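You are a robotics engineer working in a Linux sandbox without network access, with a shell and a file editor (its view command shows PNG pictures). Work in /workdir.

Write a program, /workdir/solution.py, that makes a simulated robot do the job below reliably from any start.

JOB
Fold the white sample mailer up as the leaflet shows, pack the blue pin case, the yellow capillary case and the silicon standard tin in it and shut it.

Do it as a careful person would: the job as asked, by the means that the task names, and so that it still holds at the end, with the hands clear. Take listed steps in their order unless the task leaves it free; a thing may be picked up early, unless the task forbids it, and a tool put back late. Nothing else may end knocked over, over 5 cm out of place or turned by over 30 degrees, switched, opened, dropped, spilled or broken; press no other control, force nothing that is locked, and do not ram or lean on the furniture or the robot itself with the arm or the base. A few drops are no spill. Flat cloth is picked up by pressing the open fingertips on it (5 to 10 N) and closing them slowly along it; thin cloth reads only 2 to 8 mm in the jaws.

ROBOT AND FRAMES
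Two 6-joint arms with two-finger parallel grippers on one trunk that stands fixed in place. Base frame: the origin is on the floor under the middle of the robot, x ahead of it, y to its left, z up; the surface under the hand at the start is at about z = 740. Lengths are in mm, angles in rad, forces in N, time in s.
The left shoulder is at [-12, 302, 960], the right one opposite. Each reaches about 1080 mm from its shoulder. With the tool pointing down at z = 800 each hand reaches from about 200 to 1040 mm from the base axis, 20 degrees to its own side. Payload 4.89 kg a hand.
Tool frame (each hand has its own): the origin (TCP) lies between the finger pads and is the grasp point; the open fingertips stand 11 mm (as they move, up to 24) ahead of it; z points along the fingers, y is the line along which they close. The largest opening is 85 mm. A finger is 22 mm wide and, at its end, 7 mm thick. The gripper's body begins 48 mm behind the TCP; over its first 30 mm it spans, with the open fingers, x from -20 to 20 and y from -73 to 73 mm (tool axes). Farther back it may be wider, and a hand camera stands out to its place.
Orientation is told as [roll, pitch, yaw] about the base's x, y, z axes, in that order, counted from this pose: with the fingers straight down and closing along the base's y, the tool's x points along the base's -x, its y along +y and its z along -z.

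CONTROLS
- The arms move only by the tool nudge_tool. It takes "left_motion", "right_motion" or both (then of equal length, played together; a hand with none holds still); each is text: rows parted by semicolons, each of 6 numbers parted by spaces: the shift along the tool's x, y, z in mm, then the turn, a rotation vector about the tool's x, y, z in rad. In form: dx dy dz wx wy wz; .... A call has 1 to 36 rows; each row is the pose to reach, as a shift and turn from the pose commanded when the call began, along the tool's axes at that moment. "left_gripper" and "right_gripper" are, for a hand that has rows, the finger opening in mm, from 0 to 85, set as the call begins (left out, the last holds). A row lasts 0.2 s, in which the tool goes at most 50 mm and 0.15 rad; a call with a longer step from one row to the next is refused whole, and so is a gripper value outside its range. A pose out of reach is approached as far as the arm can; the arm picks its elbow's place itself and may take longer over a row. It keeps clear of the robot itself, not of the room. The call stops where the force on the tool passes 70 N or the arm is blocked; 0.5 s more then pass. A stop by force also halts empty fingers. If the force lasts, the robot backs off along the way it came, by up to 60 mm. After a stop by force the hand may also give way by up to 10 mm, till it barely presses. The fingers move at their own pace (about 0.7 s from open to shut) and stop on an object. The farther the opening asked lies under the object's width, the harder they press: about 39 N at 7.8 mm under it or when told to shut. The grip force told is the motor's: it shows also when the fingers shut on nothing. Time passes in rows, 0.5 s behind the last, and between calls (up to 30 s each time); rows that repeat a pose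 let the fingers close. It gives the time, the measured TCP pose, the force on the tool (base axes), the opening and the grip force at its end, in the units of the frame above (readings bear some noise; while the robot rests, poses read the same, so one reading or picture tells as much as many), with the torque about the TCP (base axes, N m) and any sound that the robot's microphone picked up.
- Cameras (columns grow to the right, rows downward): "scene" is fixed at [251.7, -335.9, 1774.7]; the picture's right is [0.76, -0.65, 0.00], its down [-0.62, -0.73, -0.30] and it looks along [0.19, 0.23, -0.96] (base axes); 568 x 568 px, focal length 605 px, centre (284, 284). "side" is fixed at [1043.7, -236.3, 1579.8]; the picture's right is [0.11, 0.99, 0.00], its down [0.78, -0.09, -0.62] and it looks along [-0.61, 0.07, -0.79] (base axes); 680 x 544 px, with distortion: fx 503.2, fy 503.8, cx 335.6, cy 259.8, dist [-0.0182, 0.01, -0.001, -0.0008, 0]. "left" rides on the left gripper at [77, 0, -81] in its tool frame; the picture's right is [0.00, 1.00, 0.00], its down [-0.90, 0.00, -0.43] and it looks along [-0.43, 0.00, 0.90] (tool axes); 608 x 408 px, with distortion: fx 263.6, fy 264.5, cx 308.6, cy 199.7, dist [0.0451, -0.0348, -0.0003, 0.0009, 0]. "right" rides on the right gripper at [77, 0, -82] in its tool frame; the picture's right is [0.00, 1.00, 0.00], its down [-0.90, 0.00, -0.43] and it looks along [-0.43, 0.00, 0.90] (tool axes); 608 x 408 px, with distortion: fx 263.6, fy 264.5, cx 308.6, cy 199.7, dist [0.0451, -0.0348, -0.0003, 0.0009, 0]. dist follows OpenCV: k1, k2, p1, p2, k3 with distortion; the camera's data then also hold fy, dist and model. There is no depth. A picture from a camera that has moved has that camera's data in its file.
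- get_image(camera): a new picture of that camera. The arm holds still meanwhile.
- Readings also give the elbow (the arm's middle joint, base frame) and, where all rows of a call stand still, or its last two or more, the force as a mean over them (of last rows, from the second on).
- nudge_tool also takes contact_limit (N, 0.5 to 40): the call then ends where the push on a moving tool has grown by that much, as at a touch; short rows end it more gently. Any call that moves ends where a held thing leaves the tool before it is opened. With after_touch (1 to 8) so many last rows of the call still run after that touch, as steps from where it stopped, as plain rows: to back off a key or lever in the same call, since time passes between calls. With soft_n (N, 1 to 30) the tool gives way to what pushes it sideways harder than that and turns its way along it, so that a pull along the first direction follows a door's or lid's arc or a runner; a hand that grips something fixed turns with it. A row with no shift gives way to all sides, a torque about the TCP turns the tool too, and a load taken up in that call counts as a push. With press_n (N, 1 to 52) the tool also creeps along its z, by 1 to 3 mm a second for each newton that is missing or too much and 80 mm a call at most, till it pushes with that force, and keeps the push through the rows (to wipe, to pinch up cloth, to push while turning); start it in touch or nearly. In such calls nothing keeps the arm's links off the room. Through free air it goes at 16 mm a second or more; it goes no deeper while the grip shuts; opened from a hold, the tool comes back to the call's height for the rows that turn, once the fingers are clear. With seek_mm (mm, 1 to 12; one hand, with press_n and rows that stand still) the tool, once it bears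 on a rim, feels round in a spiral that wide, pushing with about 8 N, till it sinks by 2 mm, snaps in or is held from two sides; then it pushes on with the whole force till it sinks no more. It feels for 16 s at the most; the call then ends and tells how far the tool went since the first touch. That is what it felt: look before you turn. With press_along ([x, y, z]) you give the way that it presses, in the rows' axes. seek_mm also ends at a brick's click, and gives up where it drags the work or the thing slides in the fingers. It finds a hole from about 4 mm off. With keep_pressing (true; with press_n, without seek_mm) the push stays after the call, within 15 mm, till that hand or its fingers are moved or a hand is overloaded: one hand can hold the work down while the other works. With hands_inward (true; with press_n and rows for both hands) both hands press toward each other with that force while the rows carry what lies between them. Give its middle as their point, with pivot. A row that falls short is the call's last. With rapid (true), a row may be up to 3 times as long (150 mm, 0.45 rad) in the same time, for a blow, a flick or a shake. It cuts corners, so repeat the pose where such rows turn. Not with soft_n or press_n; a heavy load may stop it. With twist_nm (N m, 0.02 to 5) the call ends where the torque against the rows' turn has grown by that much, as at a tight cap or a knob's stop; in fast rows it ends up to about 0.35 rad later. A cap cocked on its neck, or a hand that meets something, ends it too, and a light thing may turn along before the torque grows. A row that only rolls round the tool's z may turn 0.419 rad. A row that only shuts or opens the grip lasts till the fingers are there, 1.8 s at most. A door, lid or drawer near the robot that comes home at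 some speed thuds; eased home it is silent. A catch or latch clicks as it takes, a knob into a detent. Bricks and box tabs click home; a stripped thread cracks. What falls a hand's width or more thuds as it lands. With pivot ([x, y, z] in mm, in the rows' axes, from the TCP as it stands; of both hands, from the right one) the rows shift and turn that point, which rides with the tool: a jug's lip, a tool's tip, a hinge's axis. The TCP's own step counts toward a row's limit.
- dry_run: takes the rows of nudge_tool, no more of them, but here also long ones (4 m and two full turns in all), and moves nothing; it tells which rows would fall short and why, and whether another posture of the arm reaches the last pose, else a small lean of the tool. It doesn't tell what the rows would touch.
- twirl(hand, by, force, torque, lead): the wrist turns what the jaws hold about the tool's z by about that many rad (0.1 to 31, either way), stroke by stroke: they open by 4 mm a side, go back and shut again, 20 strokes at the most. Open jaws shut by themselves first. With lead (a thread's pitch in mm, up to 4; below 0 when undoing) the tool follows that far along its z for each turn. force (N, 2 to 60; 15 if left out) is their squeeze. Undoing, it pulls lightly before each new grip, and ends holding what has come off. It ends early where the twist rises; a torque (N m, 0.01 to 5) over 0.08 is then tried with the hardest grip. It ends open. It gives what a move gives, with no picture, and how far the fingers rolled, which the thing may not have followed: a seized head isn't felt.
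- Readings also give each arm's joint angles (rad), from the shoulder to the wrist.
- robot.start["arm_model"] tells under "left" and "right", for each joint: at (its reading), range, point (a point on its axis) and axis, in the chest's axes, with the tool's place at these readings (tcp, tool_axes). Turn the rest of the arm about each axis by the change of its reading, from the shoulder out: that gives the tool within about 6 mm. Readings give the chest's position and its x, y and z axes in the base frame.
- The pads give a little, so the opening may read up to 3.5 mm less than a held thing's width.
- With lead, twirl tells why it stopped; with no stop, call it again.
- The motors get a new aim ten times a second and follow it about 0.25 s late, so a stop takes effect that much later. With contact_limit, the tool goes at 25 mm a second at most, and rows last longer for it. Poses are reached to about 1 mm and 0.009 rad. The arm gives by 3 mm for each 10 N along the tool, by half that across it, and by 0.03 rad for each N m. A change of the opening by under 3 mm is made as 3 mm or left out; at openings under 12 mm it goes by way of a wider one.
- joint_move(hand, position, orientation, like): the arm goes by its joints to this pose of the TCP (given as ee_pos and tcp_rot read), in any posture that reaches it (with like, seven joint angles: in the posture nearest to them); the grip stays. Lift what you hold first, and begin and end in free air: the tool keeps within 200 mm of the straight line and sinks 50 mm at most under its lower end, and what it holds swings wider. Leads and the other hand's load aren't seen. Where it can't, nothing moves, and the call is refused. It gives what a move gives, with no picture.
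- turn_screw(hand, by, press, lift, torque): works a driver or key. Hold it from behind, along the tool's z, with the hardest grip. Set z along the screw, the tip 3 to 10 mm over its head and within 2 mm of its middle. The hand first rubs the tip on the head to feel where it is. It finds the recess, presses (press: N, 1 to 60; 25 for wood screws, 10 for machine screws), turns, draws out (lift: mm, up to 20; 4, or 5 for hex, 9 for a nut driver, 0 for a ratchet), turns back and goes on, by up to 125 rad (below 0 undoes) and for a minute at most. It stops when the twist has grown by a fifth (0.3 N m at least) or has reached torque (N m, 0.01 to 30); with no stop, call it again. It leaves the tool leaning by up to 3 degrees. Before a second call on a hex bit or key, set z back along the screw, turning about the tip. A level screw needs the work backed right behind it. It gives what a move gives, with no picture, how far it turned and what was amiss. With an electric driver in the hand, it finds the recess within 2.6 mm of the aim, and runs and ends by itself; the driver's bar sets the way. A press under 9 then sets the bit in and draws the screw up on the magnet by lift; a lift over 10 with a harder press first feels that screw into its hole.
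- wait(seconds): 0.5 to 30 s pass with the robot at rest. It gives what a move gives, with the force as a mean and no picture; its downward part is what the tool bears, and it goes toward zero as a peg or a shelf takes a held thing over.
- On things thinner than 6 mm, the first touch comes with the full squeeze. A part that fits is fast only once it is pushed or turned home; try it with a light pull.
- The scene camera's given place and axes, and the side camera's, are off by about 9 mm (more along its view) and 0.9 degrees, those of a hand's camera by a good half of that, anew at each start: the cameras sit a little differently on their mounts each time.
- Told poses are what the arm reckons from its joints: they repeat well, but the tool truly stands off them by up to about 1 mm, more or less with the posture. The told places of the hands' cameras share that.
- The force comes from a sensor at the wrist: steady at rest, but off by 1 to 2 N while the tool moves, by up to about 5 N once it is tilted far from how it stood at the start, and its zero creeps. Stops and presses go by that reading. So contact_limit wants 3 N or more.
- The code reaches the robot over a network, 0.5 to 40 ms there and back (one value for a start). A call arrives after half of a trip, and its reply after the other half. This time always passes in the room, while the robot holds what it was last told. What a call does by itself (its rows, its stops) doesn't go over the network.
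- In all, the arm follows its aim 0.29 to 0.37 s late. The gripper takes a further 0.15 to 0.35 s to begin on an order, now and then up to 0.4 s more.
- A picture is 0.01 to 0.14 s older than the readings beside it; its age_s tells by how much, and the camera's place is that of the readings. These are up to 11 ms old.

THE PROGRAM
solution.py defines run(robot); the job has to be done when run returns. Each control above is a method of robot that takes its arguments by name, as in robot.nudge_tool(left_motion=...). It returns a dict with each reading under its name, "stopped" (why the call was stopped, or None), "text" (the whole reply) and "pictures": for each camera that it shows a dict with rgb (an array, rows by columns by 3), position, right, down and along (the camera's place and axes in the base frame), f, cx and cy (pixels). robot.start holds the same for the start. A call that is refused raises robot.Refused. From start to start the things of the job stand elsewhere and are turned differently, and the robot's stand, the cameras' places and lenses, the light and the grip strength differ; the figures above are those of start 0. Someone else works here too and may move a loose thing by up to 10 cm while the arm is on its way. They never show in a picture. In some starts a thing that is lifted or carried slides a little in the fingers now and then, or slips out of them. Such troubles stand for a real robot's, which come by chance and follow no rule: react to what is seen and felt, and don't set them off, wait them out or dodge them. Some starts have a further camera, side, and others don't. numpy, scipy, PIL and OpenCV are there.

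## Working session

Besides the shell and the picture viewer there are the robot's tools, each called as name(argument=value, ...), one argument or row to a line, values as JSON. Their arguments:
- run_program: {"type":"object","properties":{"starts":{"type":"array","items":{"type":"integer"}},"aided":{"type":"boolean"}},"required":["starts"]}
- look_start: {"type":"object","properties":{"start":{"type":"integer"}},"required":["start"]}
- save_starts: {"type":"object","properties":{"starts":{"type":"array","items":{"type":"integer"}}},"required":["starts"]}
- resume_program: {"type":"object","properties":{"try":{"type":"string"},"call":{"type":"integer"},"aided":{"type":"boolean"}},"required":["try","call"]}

Start 0 reads:
clock: 0.0
left_ee_pos: [558.9, -41.2, 984.3]
left_tcp_rot: [0.0, 0.0, 0.002]
left_ft_force: [0.0, 0.0, 0.0]
left_ft_torque: [0.0, 0.0, 0.0]
left_grip_width: 85.1
left_grasp_force: 0.0
left_joint angles: [0.548, 0.466, 0.0, 1.398, 1.864, 1.571, 0.548]
left_elbow: [218.9, 314.9, 1339.9]
right_ee_pos: [541.4, -594.5, 980.4]
right_tcp_rot: [0.0, 0.0, 0.0]
right_ft_force: [0.0, 0.0, 0.0]
right_ft_torque: [0.0, 0.0, 0.0]
right_grip_width: 85.1
right_grasp_force: 0.0
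right_joint angles: [-0.613, 0.087, 0.0, 1.908, 1.993, 1.571, -0.613]
right_elbow: [93.8, -435.3, 1383.0]
chest position: [0.1, -0.2, 959.8]
chest axes: [[1.0, 0.0004, 0.0], [-0.0004, 1.0, 0.0], [0.0, 0.0, 1.0]]
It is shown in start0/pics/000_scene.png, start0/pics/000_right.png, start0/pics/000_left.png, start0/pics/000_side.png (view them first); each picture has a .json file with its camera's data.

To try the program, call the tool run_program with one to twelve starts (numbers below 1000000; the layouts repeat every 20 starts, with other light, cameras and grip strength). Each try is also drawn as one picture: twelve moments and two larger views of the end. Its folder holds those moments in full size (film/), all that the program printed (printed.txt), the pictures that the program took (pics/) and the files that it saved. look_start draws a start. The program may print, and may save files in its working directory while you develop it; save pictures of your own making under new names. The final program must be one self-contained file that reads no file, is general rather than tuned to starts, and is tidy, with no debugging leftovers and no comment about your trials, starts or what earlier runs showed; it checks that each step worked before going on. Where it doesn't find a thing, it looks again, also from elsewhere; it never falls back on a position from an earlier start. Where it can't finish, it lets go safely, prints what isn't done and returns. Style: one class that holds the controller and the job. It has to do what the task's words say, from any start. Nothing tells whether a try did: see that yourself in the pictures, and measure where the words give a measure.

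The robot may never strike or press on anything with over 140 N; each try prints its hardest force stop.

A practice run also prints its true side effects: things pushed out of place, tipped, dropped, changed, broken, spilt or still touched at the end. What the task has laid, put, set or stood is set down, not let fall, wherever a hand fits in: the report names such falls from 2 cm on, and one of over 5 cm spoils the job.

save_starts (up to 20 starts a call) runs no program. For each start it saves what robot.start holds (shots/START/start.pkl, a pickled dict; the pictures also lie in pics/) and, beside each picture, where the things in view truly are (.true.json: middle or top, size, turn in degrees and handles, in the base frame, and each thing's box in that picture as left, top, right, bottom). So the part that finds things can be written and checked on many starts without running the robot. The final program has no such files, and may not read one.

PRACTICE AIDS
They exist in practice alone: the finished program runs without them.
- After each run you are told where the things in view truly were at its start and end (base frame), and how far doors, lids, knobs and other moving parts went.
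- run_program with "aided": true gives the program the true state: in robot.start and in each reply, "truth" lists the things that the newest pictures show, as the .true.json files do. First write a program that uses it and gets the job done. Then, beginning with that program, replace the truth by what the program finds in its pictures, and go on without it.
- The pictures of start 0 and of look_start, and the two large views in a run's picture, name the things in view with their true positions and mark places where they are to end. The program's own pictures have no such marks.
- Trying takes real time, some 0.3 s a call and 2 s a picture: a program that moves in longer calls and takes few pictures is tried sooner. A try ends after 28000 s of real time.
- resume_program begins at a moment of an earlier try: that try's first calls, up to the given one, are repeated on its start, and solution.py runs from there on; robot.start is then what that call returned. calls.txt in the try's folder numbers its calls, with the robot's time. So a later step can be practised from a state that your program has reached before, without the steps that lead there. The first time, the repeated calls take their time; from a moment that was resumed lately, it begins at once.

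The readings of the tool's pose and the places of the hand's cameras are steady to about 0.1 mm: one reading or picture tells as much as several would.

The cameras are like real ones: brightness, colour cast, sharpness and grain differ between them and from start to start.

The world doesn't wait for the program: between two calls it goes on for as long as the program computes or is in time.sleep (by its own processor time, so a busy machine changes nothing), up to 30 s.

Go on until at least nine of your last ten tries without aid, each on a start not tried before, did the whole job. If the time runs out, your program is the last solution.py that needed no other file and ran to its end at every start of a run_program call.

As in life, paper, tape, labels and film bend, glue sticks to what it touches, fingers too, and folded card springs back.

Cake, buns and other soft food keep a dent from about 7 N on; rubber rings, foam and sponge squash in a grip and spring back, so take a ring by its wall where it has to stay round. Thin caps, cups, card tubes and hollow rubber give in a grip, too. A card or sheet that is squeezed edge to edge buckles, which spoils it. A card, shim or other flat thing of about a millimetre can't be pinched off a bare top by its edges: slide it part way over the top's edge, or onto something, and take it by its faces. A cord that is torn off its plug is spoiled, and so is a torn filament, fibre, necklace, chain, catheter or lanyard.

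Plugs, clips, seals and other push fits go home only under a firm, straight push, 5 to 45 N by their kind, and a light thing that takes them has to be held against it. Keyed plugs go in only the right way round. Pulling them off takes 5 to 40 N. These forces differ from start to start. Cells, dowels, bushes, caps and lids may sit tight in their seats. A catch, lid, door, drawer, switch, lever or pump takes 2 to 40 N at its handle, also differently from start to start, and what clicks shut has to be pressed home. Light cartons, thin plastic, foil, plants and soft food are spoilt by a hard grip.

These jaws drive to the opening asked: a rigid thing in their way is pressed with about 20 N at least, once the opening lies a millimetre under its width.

```bash
cd /workdir; ls -laR . | head -50; cat start0/pics/*.json | head -150; nproc; free -g; python3 -c "import sys,cv2,numpy,scipy;print(sys.version,cv2.__version__,numpy.__version__,scipy.__version__)"
```

```text
.:
total 16
drwxr-xr-x  4 agent agent 4096 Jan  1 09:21 .
drwxr-xr-x 22 root  root  4096 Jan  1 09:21 ..
drwxr-xr-x  2 agent agent 4096 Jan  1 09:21 pics
drwxr-xr-x  3 agent agent 4096 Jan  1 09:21 start0

./pics:
total 8
drwxr-xr-x 2 agent agent 4096 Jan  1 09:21 .
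drwxr-xr-x 4 agent agent 4096 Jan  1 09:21 ..

./start0:
total 12
drwxr-xr-x 3 agent agent 4096 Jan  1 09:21 .
drwxr-xr-x 4 agent agent 4096 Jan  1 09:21 ..
drwxr-xr-x 2 agent agent 4096 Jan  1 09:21 pics

./start0/pics:
total 1632
drwxr-xr-x 2 agent agent   4096 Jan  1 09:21 .
drwxr-xr-x 3 agent agent   4096 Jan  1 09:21 ..
-rw-r--r-- 1 agent agent    273 Jan  1  1970 000_left.json
-rw-r--r-- 1 agent agent 332923 Jan  1  1970 000_left.png
-rw-r--r-- 1 agent agent    271 Jan  1  1970 000_right.json
-rw-r--r-- 1 agent agent 316923 Jan  1  1970 000_right.png
-rw-r--r-- 1 agent agent    196 Jan  1  1970 000_scene.json
-rw-r--r-- 1 agent agent 442630 Jan  1  1970 000_scene.png
-rw-r--r-- 1 agent agent    272 Jan  1  1970 000_side.json
-rw-r--r-- 1 agent agent 544010 Jan  1  1970 000_side.png
{"position": [482.1, -42.4, 1065.9], "right": [-0.0009, 1.0, -0.0001], "down": [0.9024, 0.0009, 0.4309], "along": [0.4309, 0.0002, -0.9024], "f": 263.6, "cx": 308.6, "cy": 199.7, "fy": 264.5, "dist": [0.0451, -0.0348, -0.0003, 0.0009, 0], "model": "radial", "age_s": 0.037}{"position": [464.5, -595.5, 1061.9], "right": [-0.0011, 1.0, -0.0], "down": [0.9027, 0.0011, 0.4304], "along": [0.4304, 0.0005, -0.9027], "f": 263.6, "cx": 308.6, "cy": 199.7, "fy": 264.5, "dist": [0.0451, -0.0348, -0.0003, 0.0009, 0], "model": "radial", "age_s": 0.044}{"position": [251.7, -335.9, 1774.7], "right": [0.7624, -0.6471, 0.0], "down": [-0.6181, -0.7282, -0.2961], "along": [0.1916, 0.2257, -0.9552], "f": 605.3, "cx": 284.0, "cy": 284.0, "age_s": 0.07}{"position": [1043.7, -236.3, 1579.8], "right": [0.1111, 0.9938, 0.0], "down": [0.7821, -0.0875, -0.617], "along": [-0.6132, 0.0686, -0.787], "f": 503.2, "cx": 335.6, "cy": 259.8, "fy": 503.8, "dist": [-0.0182, 0.01, -0.001, -0.0008, 0], "model": "radial", "age_s":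 0.044}2
               total        used        free      shared  buff/cache   available
Mem:               3           0           3           0           0           3
Swap:              0           0           0
3.13.15 (main, Aug  5 2026, 12:25:43) [GCC 15.3.0] 4.12.0 2.3.5 1.16.1
```

View /workdir/start0/pics/000_scene.png

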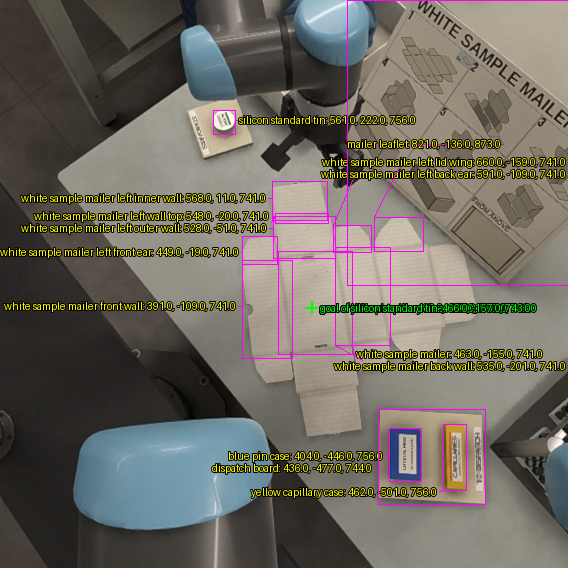

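View /workdir/start0/pics/000_right.png

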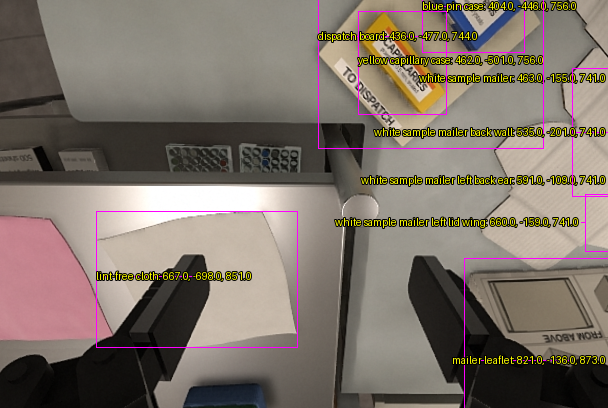

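View /workdir/start0/pics/000_left.png

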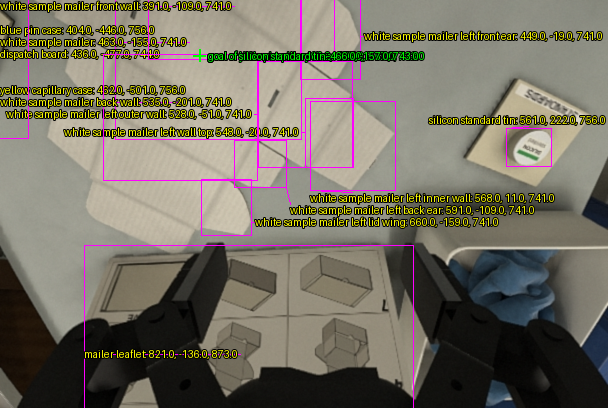

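View /workdir/start0/pics/000_side.png

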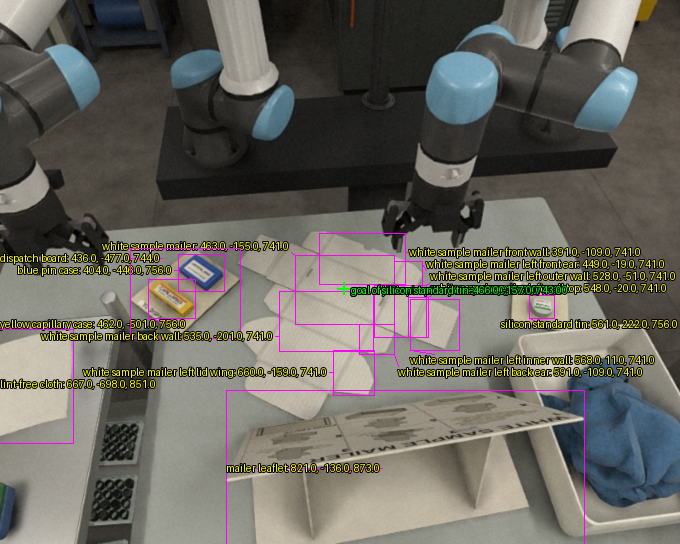

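save_starts(
  starts=[0,1,2,3,4,5,6,7,8,9,10,11,12,13,14,15,16,17,18,19],
)

```text
shots/0: start.pkl, pics/000_scene.true.json, pics/000_right.true.json, pics/000_left.true.json, pics/000_side.true.json
shots/1: start.pkl, pics/000_scene.true.json, pics/000_right.true.json, pics/000_left.true.json, pics/000_side.true.json
shots/2: start.pkl, pics/000_scene.true.json, pics/000_right.true.json, pics/000_left.true.json, pics/000_side.true.json
shots/3: start.pkl, pics/000_scene.true.json, pics/000_right.true.json, pics/000_left.true.json, pics/000_side.true.json
shots/4: start.pkl, pics/000_scene.true.json, pics/000_right.true.json, pics/000_left.true.json, pics/000_side.true.json
shots/5: start.pkl, pics/000_scene.true.json, pics/000_right.true.json, pics/000_left.true.json, pics/000_side.true.json
shots/6: start.pkl, pics/000_scene.true.json, pics/000_right.true.json, pics/000_left.true.json, pics/000_side.true.json
shots/7: start.pkl, pics/000_scene.true.json, pics/000_right.true.json, pics/000_left.true.json, pics/000_side.true.json
shots/8: start.pkl, pics/000_scene.true.json, pics/000_right.true.json, pics/000_left.true.json, pics/000_side.true.json
shots/9: start.pkl, pics/000_scene.true.json, pics/000_right.true.json, pics/000_left.true.json, pics/000_side.true.json
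shots/10: start.pkl, pics/000_scene.true.json, pics/000_right.true.json, pics/000_left.true.json, pics/000_side.true.json
shots/11: start.pkl, pics/000_scene.true.json, pics/000_right.true.json, pics/000_left.true.json, pics/000_side.true.json
shots/12: start.pkl, pics/000_scene.true.json, pics/000_right.true.json, pics/000_left.true.json, pics/000_side.true.json
shots/13: start.pkl, pics/000_scene.true.json, pics/000_right.true.json, pics/000_left.true.json, pics/000_side.true.json
shots/14: start.pkl, pics/000_scene.true.json, pics/000_right.true.json, pics/000_left.true.json, pics/000_side.true.json
shots/15: start.pkl, pics/000_scene.true.json, pics/000_right.true.json, pics/000_left.true.json, pics/000_side.true.json
shots/16: start.pkl, pics/000_scene.true.json, pics/000_right.true.json, pics/000_left.true.json, pics/000_side.true.json
shots/17: start.pkl, pics/000_scene.true.json, pics/000_right.true.json, pics/000_left.true.json, pics/000_side.true.json
shots/18: start.pkl, pics/000_scene.true.json, pics/000_right.true.json, pics/000_left.true.json, pics/000_side.true.json
shots/19: start.pkl, pics/000_scene.true.json, pics/000_right.true.json, pics/000_left.true.json, pics/000_side.true.json
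```

```bash
cd /workdir; ls shots/0 shots/0/pics; for c in scene left right side; do echo == $c; cat shots/0/pics/000_$c.true.json; echo; done; python3 -c "
import pickle
d=pickle.load(open('shots/0/start.pkl','rb'))
for k,v in d.items():
    if k=='pictures':
        for c,p in v.items(): print(c,{a:(b if a!='rgb' else b.shape) for a,b in p.items()})
    else: print(k,repr(v))
"
```

```text
shots/0:
pics
start.pkl

shots/0/pics:
000_left.json
000_left.png
000_left.true.json
000_right.json
000_right.png
000_right.true.json
000_scene.json
000_scene.png
000_scene.true.json
000_side.json
000_side.png
000_side.true.json
== scene
{"time_s": 0.0, "things": [{"name": "white sample mailer", "centre": [463.0, -155.0, 741.0], "size": [176.0, 103.0, 3.0], "yaw": -122.0, "tilt": 0, "foot_top_z": [740.0, 743.0], "box": [278, 251, 352, 354]}, {"name": "blue pin case", "centre": [404.0, -446.0, 756.0], "size": [80.0, 50.0, 16.0], "yaw": 47.0, "tilt": 0, "foot_top_z": [748.0, 764.0], "box": [389, 428, 421, 481]}, {"name": "white sample mailer inside", "top": [466.0, -157.0, 743.0], "size": [132.0, 76.0], "yaw": -122.0}, {"name": "yellow capillary case", "centre": [462.0, -501.0, 756.0], "size": [100.0, 30.0, 16.0], "yaw": 47.0, "tilt": 0, "foot_top_z": [748.0, 764.0], "box": [443, 424, 466, 490]}, {"name": "silicon standard tin", "centre": [561.0, 222.0, 756.0], "size": [43.0, 42.0, 16.0], "yaw": -110.0, "tilt": 0, "foot_top_z": [748.0, 764.0], "box": [213, 110, 235, 134]}, {"name": "lint-free cloth", "centre": [667.0, -698.0, 851.0], "corners": [[576.0, -636.0, 853.0], [607.0, -790.0, 851.0], [762.0, -762.0, 851.0], [731.0, -608.0, 852.0]], "top_z": 853.0, "own_corners": [[762.0, -762.0, 851.0], [731.0, -608.0, 852.0], [576.0, -636.0, 853.0], [607.0, -790.0, 851.0]], "lies_open": 1.0},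 {"name": "white sample mailer left wall top", "centre": [548.0, -20.0, 741.0], "moves": "turns", "axis": [0.84, -0.54, 0.0], "pivot": [546.0, -23.0, 741.0], "now": -0.0, "shut_open": [90.0, 0.0], "box": [275, 213, 328, 223]}, {"name": "white sample mailer left outer wall", "centre": [528.0, -51.0, 741.0], "moves": "turns", "axis": [0.84, -0.54, 0.0], "pivot": [510.0, -80.0, 741.0], "now": -0.0, "shut_open": [90.0, 0.0], "box": [273, 216, 335, 258]}, {"name": "white sample mailer left inner wall", "centre": [568.0, 11.0, 741.0], "handles": [[582.0, 33.0, 741.0]], "moves": "turns", "axis": [0.84, -0.54, 0.0], "pivot": [550.0, -17.0, 741.0], "now": -0.0, "shut_open": [90.0, 0.0], "box": [272, 181, 327, 220]}, {"name": "white sample mailer left back ear", "centre": [591.0, -109.0, 741.0], "handles": [[597.0, -93.0, 741.0]], "moves": "turns", "axis": [0.84, -0.54, 0.0], "pivot": [581.0, -129.0, 741.0], "now": 0.0, "shut_open": [90.0, 0.0], "box": [333, 225, 371, 252]}, {"name": "white sample mailer left front ear", "centre": [449.0, -19.0, 741.0], "handles": [[462.0, -7.0, 741.0]], "moves": "turns", "axis": [0.84, -0.54, 0.0], "pivot": [435.0, -37.0, 741.0], "now": -0.0, "shut_open": [90.0, 0.0], "box": [242, 236, 277, 264]}, {"name": "dispatch board", "centre": [436.0, -477.0, 744.0], "size": [140.0, 170.0, 8.0], "yaw": 47.0, "tilt": 0, "foot_top_z": [740.0, 748.0], "box": [378, 409, 485, 504]}, {"name": "white sample mailer left lid wing", "centre": [660.0, -159.0, 741.0], "handles": [[682.0, -142.0, 741.0]], "moves": "turns", "axis": [0.84, -0.54, 0.0], "pivot": [646.0, -180.0, 741.0], "now": 0.0, "shut_open": [90.0, 0.0], "box": [374, 217, 423, 251]}, {"name": "white sample mailer back wall", "centre": [535.0, -201.0, 741.0], "moves": "turns", "axis": [-0.54, -0.84, 0.0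], "pivot": [506.0, -183.0, 741.0], "now": -0.0, "shut_open": [90.0, 0.0], "box": [335, 247, 390, 345]}, {"name": "white sample mailer front wall", "centre": [391.0, -109.0, 741.0], "moves": "turns", "axis": [0.54, 0.84, 0.0], "pivot": [419.0, -127.0, 741.0], "now": 0.0, "shut_open": [90.0, 0.0], "box": [242, 260, 292, 358]}, {"name": "mailer leaflet", "centre": [821.0, -136.0, 873.0], "size": [420.0, 193.0, 265.0], "yaw": -87.0, "tilt": 0, "foot_top_z": [740.0, 1005.0], "box": [347, 0, 568, 285]}]}
== left
{"time_s": 0.0, "things": [{"name": "white sample mailer", "centre": [463.0, -155.0, 741.0], "size": [176.0, 103.0, 3.0], "yaw": -122.0, "tilt": 0, "foot_top_z": [740.0, 743.0], "box": [115, -53, 301, 139]}, {"name": "blue pin case", "centre": [404.0, -446.0, 756.0], "size": [80.0, 50.0, 16.0], "yaw": 47.0, "tilt": 0, "foot_top_z": [748.0, 764.0], "box": [-38, -6, -2, 61]}, {"name": "white sample mailer inside", "top": [466.0, -157.0, 743.0], "size": [132.0, 76.0], "yaw": -122.0}, {"name": "yellow capillary case", "centre": [462.0, -501.0, 756.0], "size": [100.0, 30.0, 16.0], "yaw": 47.0, "tilt": 0, "foot_top_z": [748.0, 764.0], "box": [-49, 67, -28, 110]}, {"name": "silicon standard tin", "centre": [561.0, 222.0, 756.0], "size": [43.0, 42.0, 16.0], "yaw": -110.0, "tilt": 0, "foot_top_z": [748.0, 764.0], "box": [506, 128, 551, 166]}, {"name": "lint-free cloth", "centre": [667.0, -698.0, 851.0], "corners": [[576.0, -636.0, 853.0], [607.0, -790.0, 851.0], [762.0, -762.0, 851.0], [731.0, -608.0, 852.0]], "top_z": 853.0, "own_corners": [[762.0, -762.0, 851.0], [731.0, -608.0, 852.0], [576.0, -636.0, 853.0], [607.0, -790.0, 851.0]], "lies_open": 1.0}, {"name": "white sample mailer left wall top", "centre": [548.0, -20.0, 741.0], "moves": "turns", "axis": [0.84, -0.54, 0.0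], "pivot": [546.0, -23.0, 741.0], "now": -0.0, "shut_open": [90.0, 0.0], "box": [305, 98, 353, 167]}, {"name": "white sample mailer left outer wall", "centre": [528.0, -51.0, 741.0], "moves": "turns", "axis": [0.84, -0.54, 0.0], "pivot": [510.0, -80.0, 741.0], "now": -0.0, "shut_open": [90.0, 0.0], "box": [258, 61, 352, 167]}, {"name": "white sample mailer left inner wall", "centre": [568.0, 11.0, 741.0], "handles": [[582.0, 33.0, 741.0]], "moves": "turns", "axis": [0.84, -0.54, 0.0], "pivot": [550.0, -17.0, 741.0], "now": -0.0, "shut_open": [90.0, 0.0], "box": [310, 101, 395, 190]}, {"name": "white sample mailer left back ear", "centre": [591.0, -109.0, 741.0], "handles": [[597.0, -93.0, 741.0]], "moves": "turns", "axis": [0.84, -0.54, 0.0], "pivot": [581.0, -129.0, 741.0], "now": 0.0, "shut_open": [90.0, 0.0], "box": [234, 140, 286, 187]}, {"name": "white sample mailer left front ear", "centre": [449.0, -19.0, 741.0], "handles": [[462.0, -7.0, 741.0]], "moves": "turns", "axis": [0.84, -0.54, 0.0], "pivot": [435.0, -37.0, 741.0], "now": -0.0, "shut_open": [90.0, 0.0], "box": [300, -4, 360, 79]}, {"name": "dispatch board", "centre": [436.0, -477.0, 744.0], "size": [140.0, 170.0, 8.0], "yaw": 47.0, "tilt": 0, "foot_top_z": [740.0, 748.0], "box": [-52, -35, 28, 138]}, {"name": "white sample mailer left lid wing", "centre": [660.0, -159.0, 741.0], "handles": [[682.0, -142.0, 741.0]], "moves": "turns", "axis": [0.84, -0.54, 0.0], "pivot": [646.0, -180.0, 741.0], "now": 0.0, "shut_open": [90.0, 0.0], "box": [201, 179, 251, 235]}, {"name": "white sample mailer back wall", "centre": [535.0, -201.0, 741.0], "moves": "turns", "axis": [-0.54, -0.84, 0.0], "pivot": [506.0, -183.0, 741.0], "now": -0.0, "shut_open": [90.0, 0.0], "box": [103, 54, 257, 180]}, {"name": "white sample mailer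 front wall", "centre": [391.0, -109.0, 741.0], "moves": "turns", "axis": [0.54, 0.84, 0.0], "pivot": [419.0, -127.0, 741.0], "now": 0.0, "shut_open": [90.0, 0.0], "box": [148, -70, 334, 59]}, {"name": "mailer leaflet", "centre": [821.0, -136.0, 873.0], "size": [420.0, 193.0, 265.0], "yaw": -87.0, "tilt": 0, "foot_top_z": [740.0, 1005.0], "box": [84, 245, 413, 468]}]}
== right
{"time_s": 0.0, "things": [{"name": "white sample mailer", "centre": [463.0, -155.0, 741.0], "size": [176.0, 103.0, 3.0], "yaw": -122.0, "tilt": 0, "foot_top_z": [740.0, 743.0], "box": [610, 5, 674, 150]}, {"name": "blue pin case", "centre": [404.0, -446.0, 756.0], "size": [80.0, 50.0, 16.0], "yaw": 47.0, "tilt": 0, "foot_top_z": [748.0, 764.0], "box": [422, -68, 524, 52]}, {"name": "white sample mailer inside", "top": [466.0, -157.0, 743.0], "size": [132.0, 76.0], "yaw": -122.0}, {"name": "yellow capillary case", "centre": [462.0, -501.0, 756.0], "size": [100.0, 30.0, 16.0], "yaw": 47.0, "tilt": 0, "foot_top_z": [748.0, 764.0], "box": [358, 11, 446, 114]}, {"name": "silicon standard tin", "centre": [561.0, 222.0, 756.0], "size": [43.0, 42.0, 16.0], "yaw": -110.0, "tilt": 0, "foot_top_z": [748.0, 764.0]}, {"name": "lint-free cloth", "centre": [667.0, -698.0, 851.0], "corners": [[576.0, -636.0, 853.0], [607.0, -790.0, 851.0], [762.0, -762.0, 851.0], [731.0, -608.0, 852.0]], "top_z": 853.0, "own_corners": [[762.0, -762.0, 851.0], [731.0, -608.0, 852.0], [576.0, -636.0, 853.0], [607.0, -790.0, 851.0]], "lies_open": 1.0, "box": [96, 211, 297, 347]}, {"name": "white sample mailer left wall top", "centre": [548.0, -20.0, 741.0], "moves": "turns", "axis": [0.84, -0.54, 0.0], "pivot": [546.0, -23.0, 741.0], "now": -0.0, "shut_open": [90.0, 0.0]}, {"name": "white sample mailer left outer wall", "centre": [528.0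, -51.0, 741.0], "moves": "turns", "axis": [0.84, -0.54, 0.0], "pivot": [510.0, -80.0, 741.0], "now": -0.0, "shut_open": [90.0, 0.0]}, {"name": "white sample mailer left inner wall", "centre": [568.0, 11.0, 741.0], "handles": [[582.0, 33.0, 741.0]], "moves": "turns", "axis": [0.84, -0.54, 0.0], "pivot": [550.0, -17.0, 741.0], "now": -0.0, "shut_open": [90.0, 0.0]}, {"name": "white sample mailer left back ear", "centre": [591.0, -109.0, 741.0], "handles": [[597.0, -93.0, 741.0]], "moves": "turns", "axis": [0.84, -0.54, 0.0], "pivot": [581.0, -129.0, 741.0], "now": 0.0, "shut_open": [90.0, 0.0], "box": [645, 158, 676, 203]}, {"name": "white sample mailer left front ear", "centre": [449.0, -19.0, 741.0], "handles": [[462.0, -7.0, 741.0]], "moves": "turns", "axis": [0.84, -0.54, 0.0], "pivot": [435.0, -37.0, 741.0], "now": -0.0, "shut_open": [90.0, 0.0]}, {"name": "dispatch board", "centre": [436.0, -477.0, 744.0], "size": [140.0, 170.0, 8.0], "yaw": 47.0, "tilt": 0, "foot_top_z": [740.0, 748.0], "box": [318, -70, 543, 148]}, {"name": "white sample mailer left lid wing", "centre": [660.0, -159.0, 741.0], "handles": [[682.0, -142.0, 741.0]], "moves": "turns", "axis": [0.84, -0.54, 0.0], "pivot": [646.0, -180.0, 741.0], "now": 0.0, "shut_open": [90.0, 0.0], "box": [585, 194, 644, 251]}, {"name": "white sample mailer back wall", "centre": [535.0, -201.0, 741.0], "moves": "turns", "axis": [-0.54, -0.84, 0.0], "pivot": [506.0, -183.0, 741.0], "now": -0.0, "shut_open": [90.0, 0.0], "box": [572, 68, 676, 196]}, {"name": "white sample mailer front wall", "centre": [391.0, -109.0, 741.0], "moves": "turns", "axis": [0.54, 0.84, 0.0], "pivot": [419.0, -127.0, 741.0], "now": 0.0, "shut_open": [90.0, 0.0]}, {"name": "mailer leaflet", "centre": [821.0, -136.0, 873.0], "size": [420.0, 193.0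, 265.0], "yaw": -87.0, "tilt": 0, "foot_top_z": [740.0, 1005.0], "box": [464, 258, 673, 465]}]}
== side
{"time_s": 0.0, "things": [{"name": "white sample mailer", "centre": [463.0, -155.0, 741.0], "size": [176.0, 103.0, 3.0], "yaw": -122.0, "tilt": 0, "foot_top_z": [740.0, 743.0], "box": [295, 255, 394, 324]}, {"name": "blue pin case", "centre": [404.0, -446.0, 756.0], "size": [80.0, 50.0, 16.0], "yaw": 47.0, "tilt": 0, "foot_top_z": [748.0, 764.0], "box": [178, 254, 224, 291]}, {"name": "white sample mailer inside", "top": [466.0, -157.0, 743.0], "size": [132.0, 76.0], "yaw": -122.0}, {"name": "yellow capillary case", "centre": [462.0, -501.0, 756.0], "size": [100.0, 30.0, 16.0], "yaw": 47.0, "tilt": 0, "foot_top_z": [748.0, 764.0], "box": [148, 279, 195, 318]}, {"name": "silicon standard tin", "centre": [561.0, 222.0, 756.0], "size": [43.0, 42.0, 16.0], "yaw": -110.0, "tilt": 0, "foot_top_z": [748.0, 764.0], "box": [529, 295, 554, 318]}, {"name": "lint-free cloth", "centre": [667.0, -698.0, 851.0], "corners": [[576.0, -636.0, 853.0], [607.0, -790.0, 851.0], [762.0, -762.0, 851.0], [731.0, -608.0, 852.0]], "top_z": 853.0, "own_corners": [[762.0, -762.0, 851.0], [731.0, -608.0, 852.0], [576.0, -636.0, 853.0], [607.0, -790.0, 851.0]], "lies_open": 1.0, "box": [-24, 329, 73, 443]}, {"name": "white sample mailer left wall top", "centre": [548.0, -20.0, 741.0], "moves": "turns", "axis": [0.84, -0.54, 0.0], "pivot": [546.0, -23.0, 741.0], "now": -0.0, "shut_open": [90.0, 0.0], "box": [408, 297, 428, 337]}, {"name": "white sample mailer left outer wall", "centre": [528.0, -51.0, 741.0], "moves": "turns", "axis": [0.84, -0.54, 0.0], "pivot": [510.0, -80.0, 741.0], "now": -0.0, "shut_open": [90.0, 0.0], "box": [374, 285, 426, 337]}, {"name": "white sample mailer left inner wall",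 "centre": [568.0, 11.0, 741.0], "handles": [[582.0, 33.0, 741.0]], "moves": "turns", "axis": [0.84, -0.54, 0.0], "pivot": [550.0, -17.0, 741.0], "now": -0.0, "shut_open": [90.0, 0.0], "box": [410, 299, 459, 350]}, {"name": "white sample mailer left back ear", "centre": [591.0, -109.0, 741.0], "handles": [[597.0, -93.0, 741.0]], "moves": "turns", "axis": [0.84, -0.54, 0.0], "pivot": [581.0, -129.0, 741.0], "now": 0.0, "shut_open": [90.0, 0.0], "box": [359, 324, 394, 354]}, {"name": "white sample mailer left front ear", "centre": [449.0, -19.0, 741.0], "handles": [[462.0, -7.0, 741.0]], "moves": "turns", "axis": [0.84, -0.54, 0.0], "pivot": [435.0, -37.0, 741.0], "now": -0.0, "shut_open": [90.0, 0.0], "box": [394, 261, 422, 291]}, {"name": "dispatch board", "centre": [436.0, -477.0, 744.0], "size": [140.0, 170.0, 8.0], "yaw": 47.0, "tilt": 0, "foot_top_z": [740.0, 748.0], "box": [130, 248, 240, 338]}, {"name": "white sample mailer left lid wing", "centre": [660.0, -159.0, 741.0], "handles": [[682.0, -142.0, 741.0]], "moves": "turns", "axis": [0.84, -0.54, 0.0], "pivot": [646.0, -180.0, 741.0], "now": 0.0, "shut_open": [90.0, 0.0], "box": [333, 350, 374, 395]}, {"name": "white sample mailer back wall", "centre": [535.0, -201.0, 741.0], "moves": "turns", "axis": [-0.54, -0.84, 0.0], "pivot": [506.0, -183.0, 741.0], "now": -0.0, "shut_open": [90.0, 0.0], "box": [279, 291, 373, 351]}, {"name": "white sample mailer front wall", "centre": [391.0, -109.0, 741.0], "moves": "turns", "axis": [0.54, 0.84, 0.0], "pivot": [419.0, -127.0, 741.0], "now": 0.0, "shut_open": [90.0, 0.0], "box": [319, 233, 405, 284]}, {"name": "mailer leaflet", "centre": [821.0, -136.0, 873.0], "size": [420.0, 193.0, 265.0], "yaw": -87.0, "tilt": 0, "foot_top_z": [740.0, 1005.0], "box": [226, 390, 584, 548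]}]}
stopped None
text 'clock: 0.0\nleft_ee_pos: [558.9, -41.2, 984.3]\nleft_tcp_rot: [0.0, 0.0, 0.002]\nleft_ft_force: [0.0, 0.0, 0.0]\nleft_ft_torque: [0.0, 0.0, 0.0]\nleft_grip_width: 85.1\nleft_grasp_force: 0.0\nleft_joint angles: [0.548, 0.466, 0.0, 1.398, 1.864, 1.571, 0.548]\nleft_elbow: [218.9, 314.9, 1339.9]\nright_ee_pos: [541.4, -594.5, 980.4]\nright_tcp_rot: [0.0, 0.0, 0.0]\nright_ft_force: [0.0, 0.0, 0.0]\nright_ft_torque: [0.0, 0.0, 0.0]\nright_grip_width: 85.1\nright_grasp_force: 0.0\nright_joint angles: [-0.613, 0.087, 0.0, 1.908, 1.993, 1.571, -0.613]\nright_elbow: [93.8, -435.3, 1383.0]\nchest position: [0.1, -0.2, 959.8]\nchest axes: [[1.0, 0.0004, 0.0], [-0.0004, 1.0, 0.0], [0.0, 0.0, 1.0]]'
clock 0.0
left_ee_pos [558.9, -41.2, 984.3]
left_tcp_rot [0.0, 0.0, 0.002]
left_ft_force [0.0, 0.0, 0.0]
left_ft_torque [0.0, 0.0, 0.0]
left_grip_width 85.1
left_grasp_force 0.0
left_joint angles [0.548, 0.466, 0.0, 1.398, 1.864, 1.571, 0.548]
left_elbow [218.9, 314.9, 1339.9]
right_ee_pos [541.4, -594.5, 980.4]
right_tcp_rot [0.0, 0.0, 0.0]
right_ft_force [0.0, 0.0, 0.0]
right_ft_torque [0.0, 0.0, 0.0]
right_grip_width 85.1
right_grasp_force 0.0
right_joint angles [-0.613, 0.087, 0.0, 1.908, 1.993, 1.571, -0.613]
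right_elbow [93.8, -435.3, 1383.0]
chest position [0.1, -0.2, 959.8]
chest axes [[1.0, 0.0004, 0.0], [-0.0004, 1.0, 0.0], [0.0, 0.0, 1.0]]
scene {'position': array([ 251.7, -335.9, 1774.7]), 'right': array([ 0.7624, -0.6471,  0.    ]), 'down': array([-0.6181, -0.7282, -0.2961]), 'along': array([ 0.1916,  0.2257, -0.9552]), 'f': 605.3, 'cx': 284.0, 'cy': 284.0, 'age_s': 0.07, 'rgb': (568, 568, 3)}
right {'position': array([ 464.5, -595.5, 1061.9]), 'right': array([-0.0011,  1.    , -0.    ]), 'down': array([0.9027, 0.0011, 0.4304]), 'along': array([ 4.304e-01,  5.000e-04, -9.027e-01]), 'f': 263.6, 'cx': 308.6, 'cy': 199.7, 'fy': 264.5, 'dist': array([ 0.0451, -0.0348, -0.0003,  0.0009,  0.    ]), 'model': 'radial', 'age_s': 0.044, 'rgb': (408, 608, 3)}
left {'position': array([ 482.1,  -42.4, 1065.9]), 'right': array([-9.e-04,  1.e+00, -1.e-04]), 'down': array([9.024e-01, 9.000e-04, 4.309e-01]), 'along': array([ 4.309e-01,  2.000e-04, -9.024e-01]), 'f': 263.6, 'cx': 308.6, 'cy': 199.7, 'fy': 264.5, 'dist': array([ 0.0451, -0.0348, -0.0003,  0.0009,  0.    ]), 'model': 'radial', 'age_s': 0.037, 'rgb': (408, 608, 3)}
side {'position': array([1043.7, -236.3, 1579.8]), 'right': array([0.1111, 0.9938, 0.    ]), 'down': array([ 0.7821, -0.0875, -0.617 ]), 'along': array([-0.6132,  0.0686, -0.787 ]), 'f': 503.2, 'cx': 335.6, 'cy': 259.8, 'fy': 503.8, 'dist': array([-0.0182,  0.01  , -0.001 , -0.0008,  0.    ]), 'model': 'radial', 'age_s': 0.044, 'rgb': (544, 680, 3)}
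arm_model {'left': {'at': [0.54786, 0.46548, 0.0, 1.39853, 1.86419, 1.5708, 0.54838], 'range': [[-2.96706, 2.96706], [-1.65806, 1.95477], [0.0, 0.0], [0.03491, 2.86234], [-1.15192, 4.76475], [-2.96706, 2.96706], [-3.05433, 3.05433]], 'point': [[60.0, 420.0, 0.0], [-11.9, 302.2, 0.0], [-11.9, 302.2, 0.0], [219.2, 314.7, 379.8], [539.6, 119.2, 266.4], [473.4, 10.8, 266.4], [558.8, -41.3, 166.5]], 'axis': [[0.0, 0.0, -1.0], [0.5208, 0.8537, 0.0], [0.0, 0.0, 0.0], [0.5208, 0.8537, 0.0], [-0.5208, -0.8537, 0.0], [0.8537, -0.5208, 0.0001], [0.0, 0.0001, 1.0]], 'slides': [False, False, False, False, False, False, False], 'tcp': [558.8, -41.3, 24.4], 'tool_axes': [[-1.0, -0.0006, 0.0], [-0.0006, 1.0, -0.0001], [0.0, -0.0001, -1.0]]}, 'right': {'at': [-0.61279, 0.08674, 0.0, 1.90712, 1.99352, 1.57115, -0.61313], 'range': [[-2.96706, 2.96706], [-1.65806, 1.95477], [0.0, 0.0], [0.03491, 2.86234], [-1.15192, 4.76475], [-2.96706, 2.96706], [-3.05433, 3.05433]], 'point': [[60.0, -420.0, 0.0], [139.4, -307.1, 0.0], [139.4, -307.1, 0.0], [94.1, -435.4, 423.4], [386.5, -641.0, 262.5], [459.6, -537.1, 262.5], [541.4, -594.7, 162.5]], 'axis': [[0.0, 0.0, 1.0], [0.5751, 0.8181, 0.0], [0.0, 0.0, 0.0], [0.5751, 0.8181, 0.0], [-0.5751, -0.8181, 0.0], [-0.8181, 0.5751, 0.0003], [-0.0004, -0.0001, -1.0]], 'slides': [False, False, False, False, False, False, False], 'tcp': [541.3, -594.7, 20.4], 'tool_axes': [[-1.0, -0.0004, 0.0004], [-0.0004, 1.0, -0.0001], [-0.0004, -0.0001, -1.0]]}}
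```

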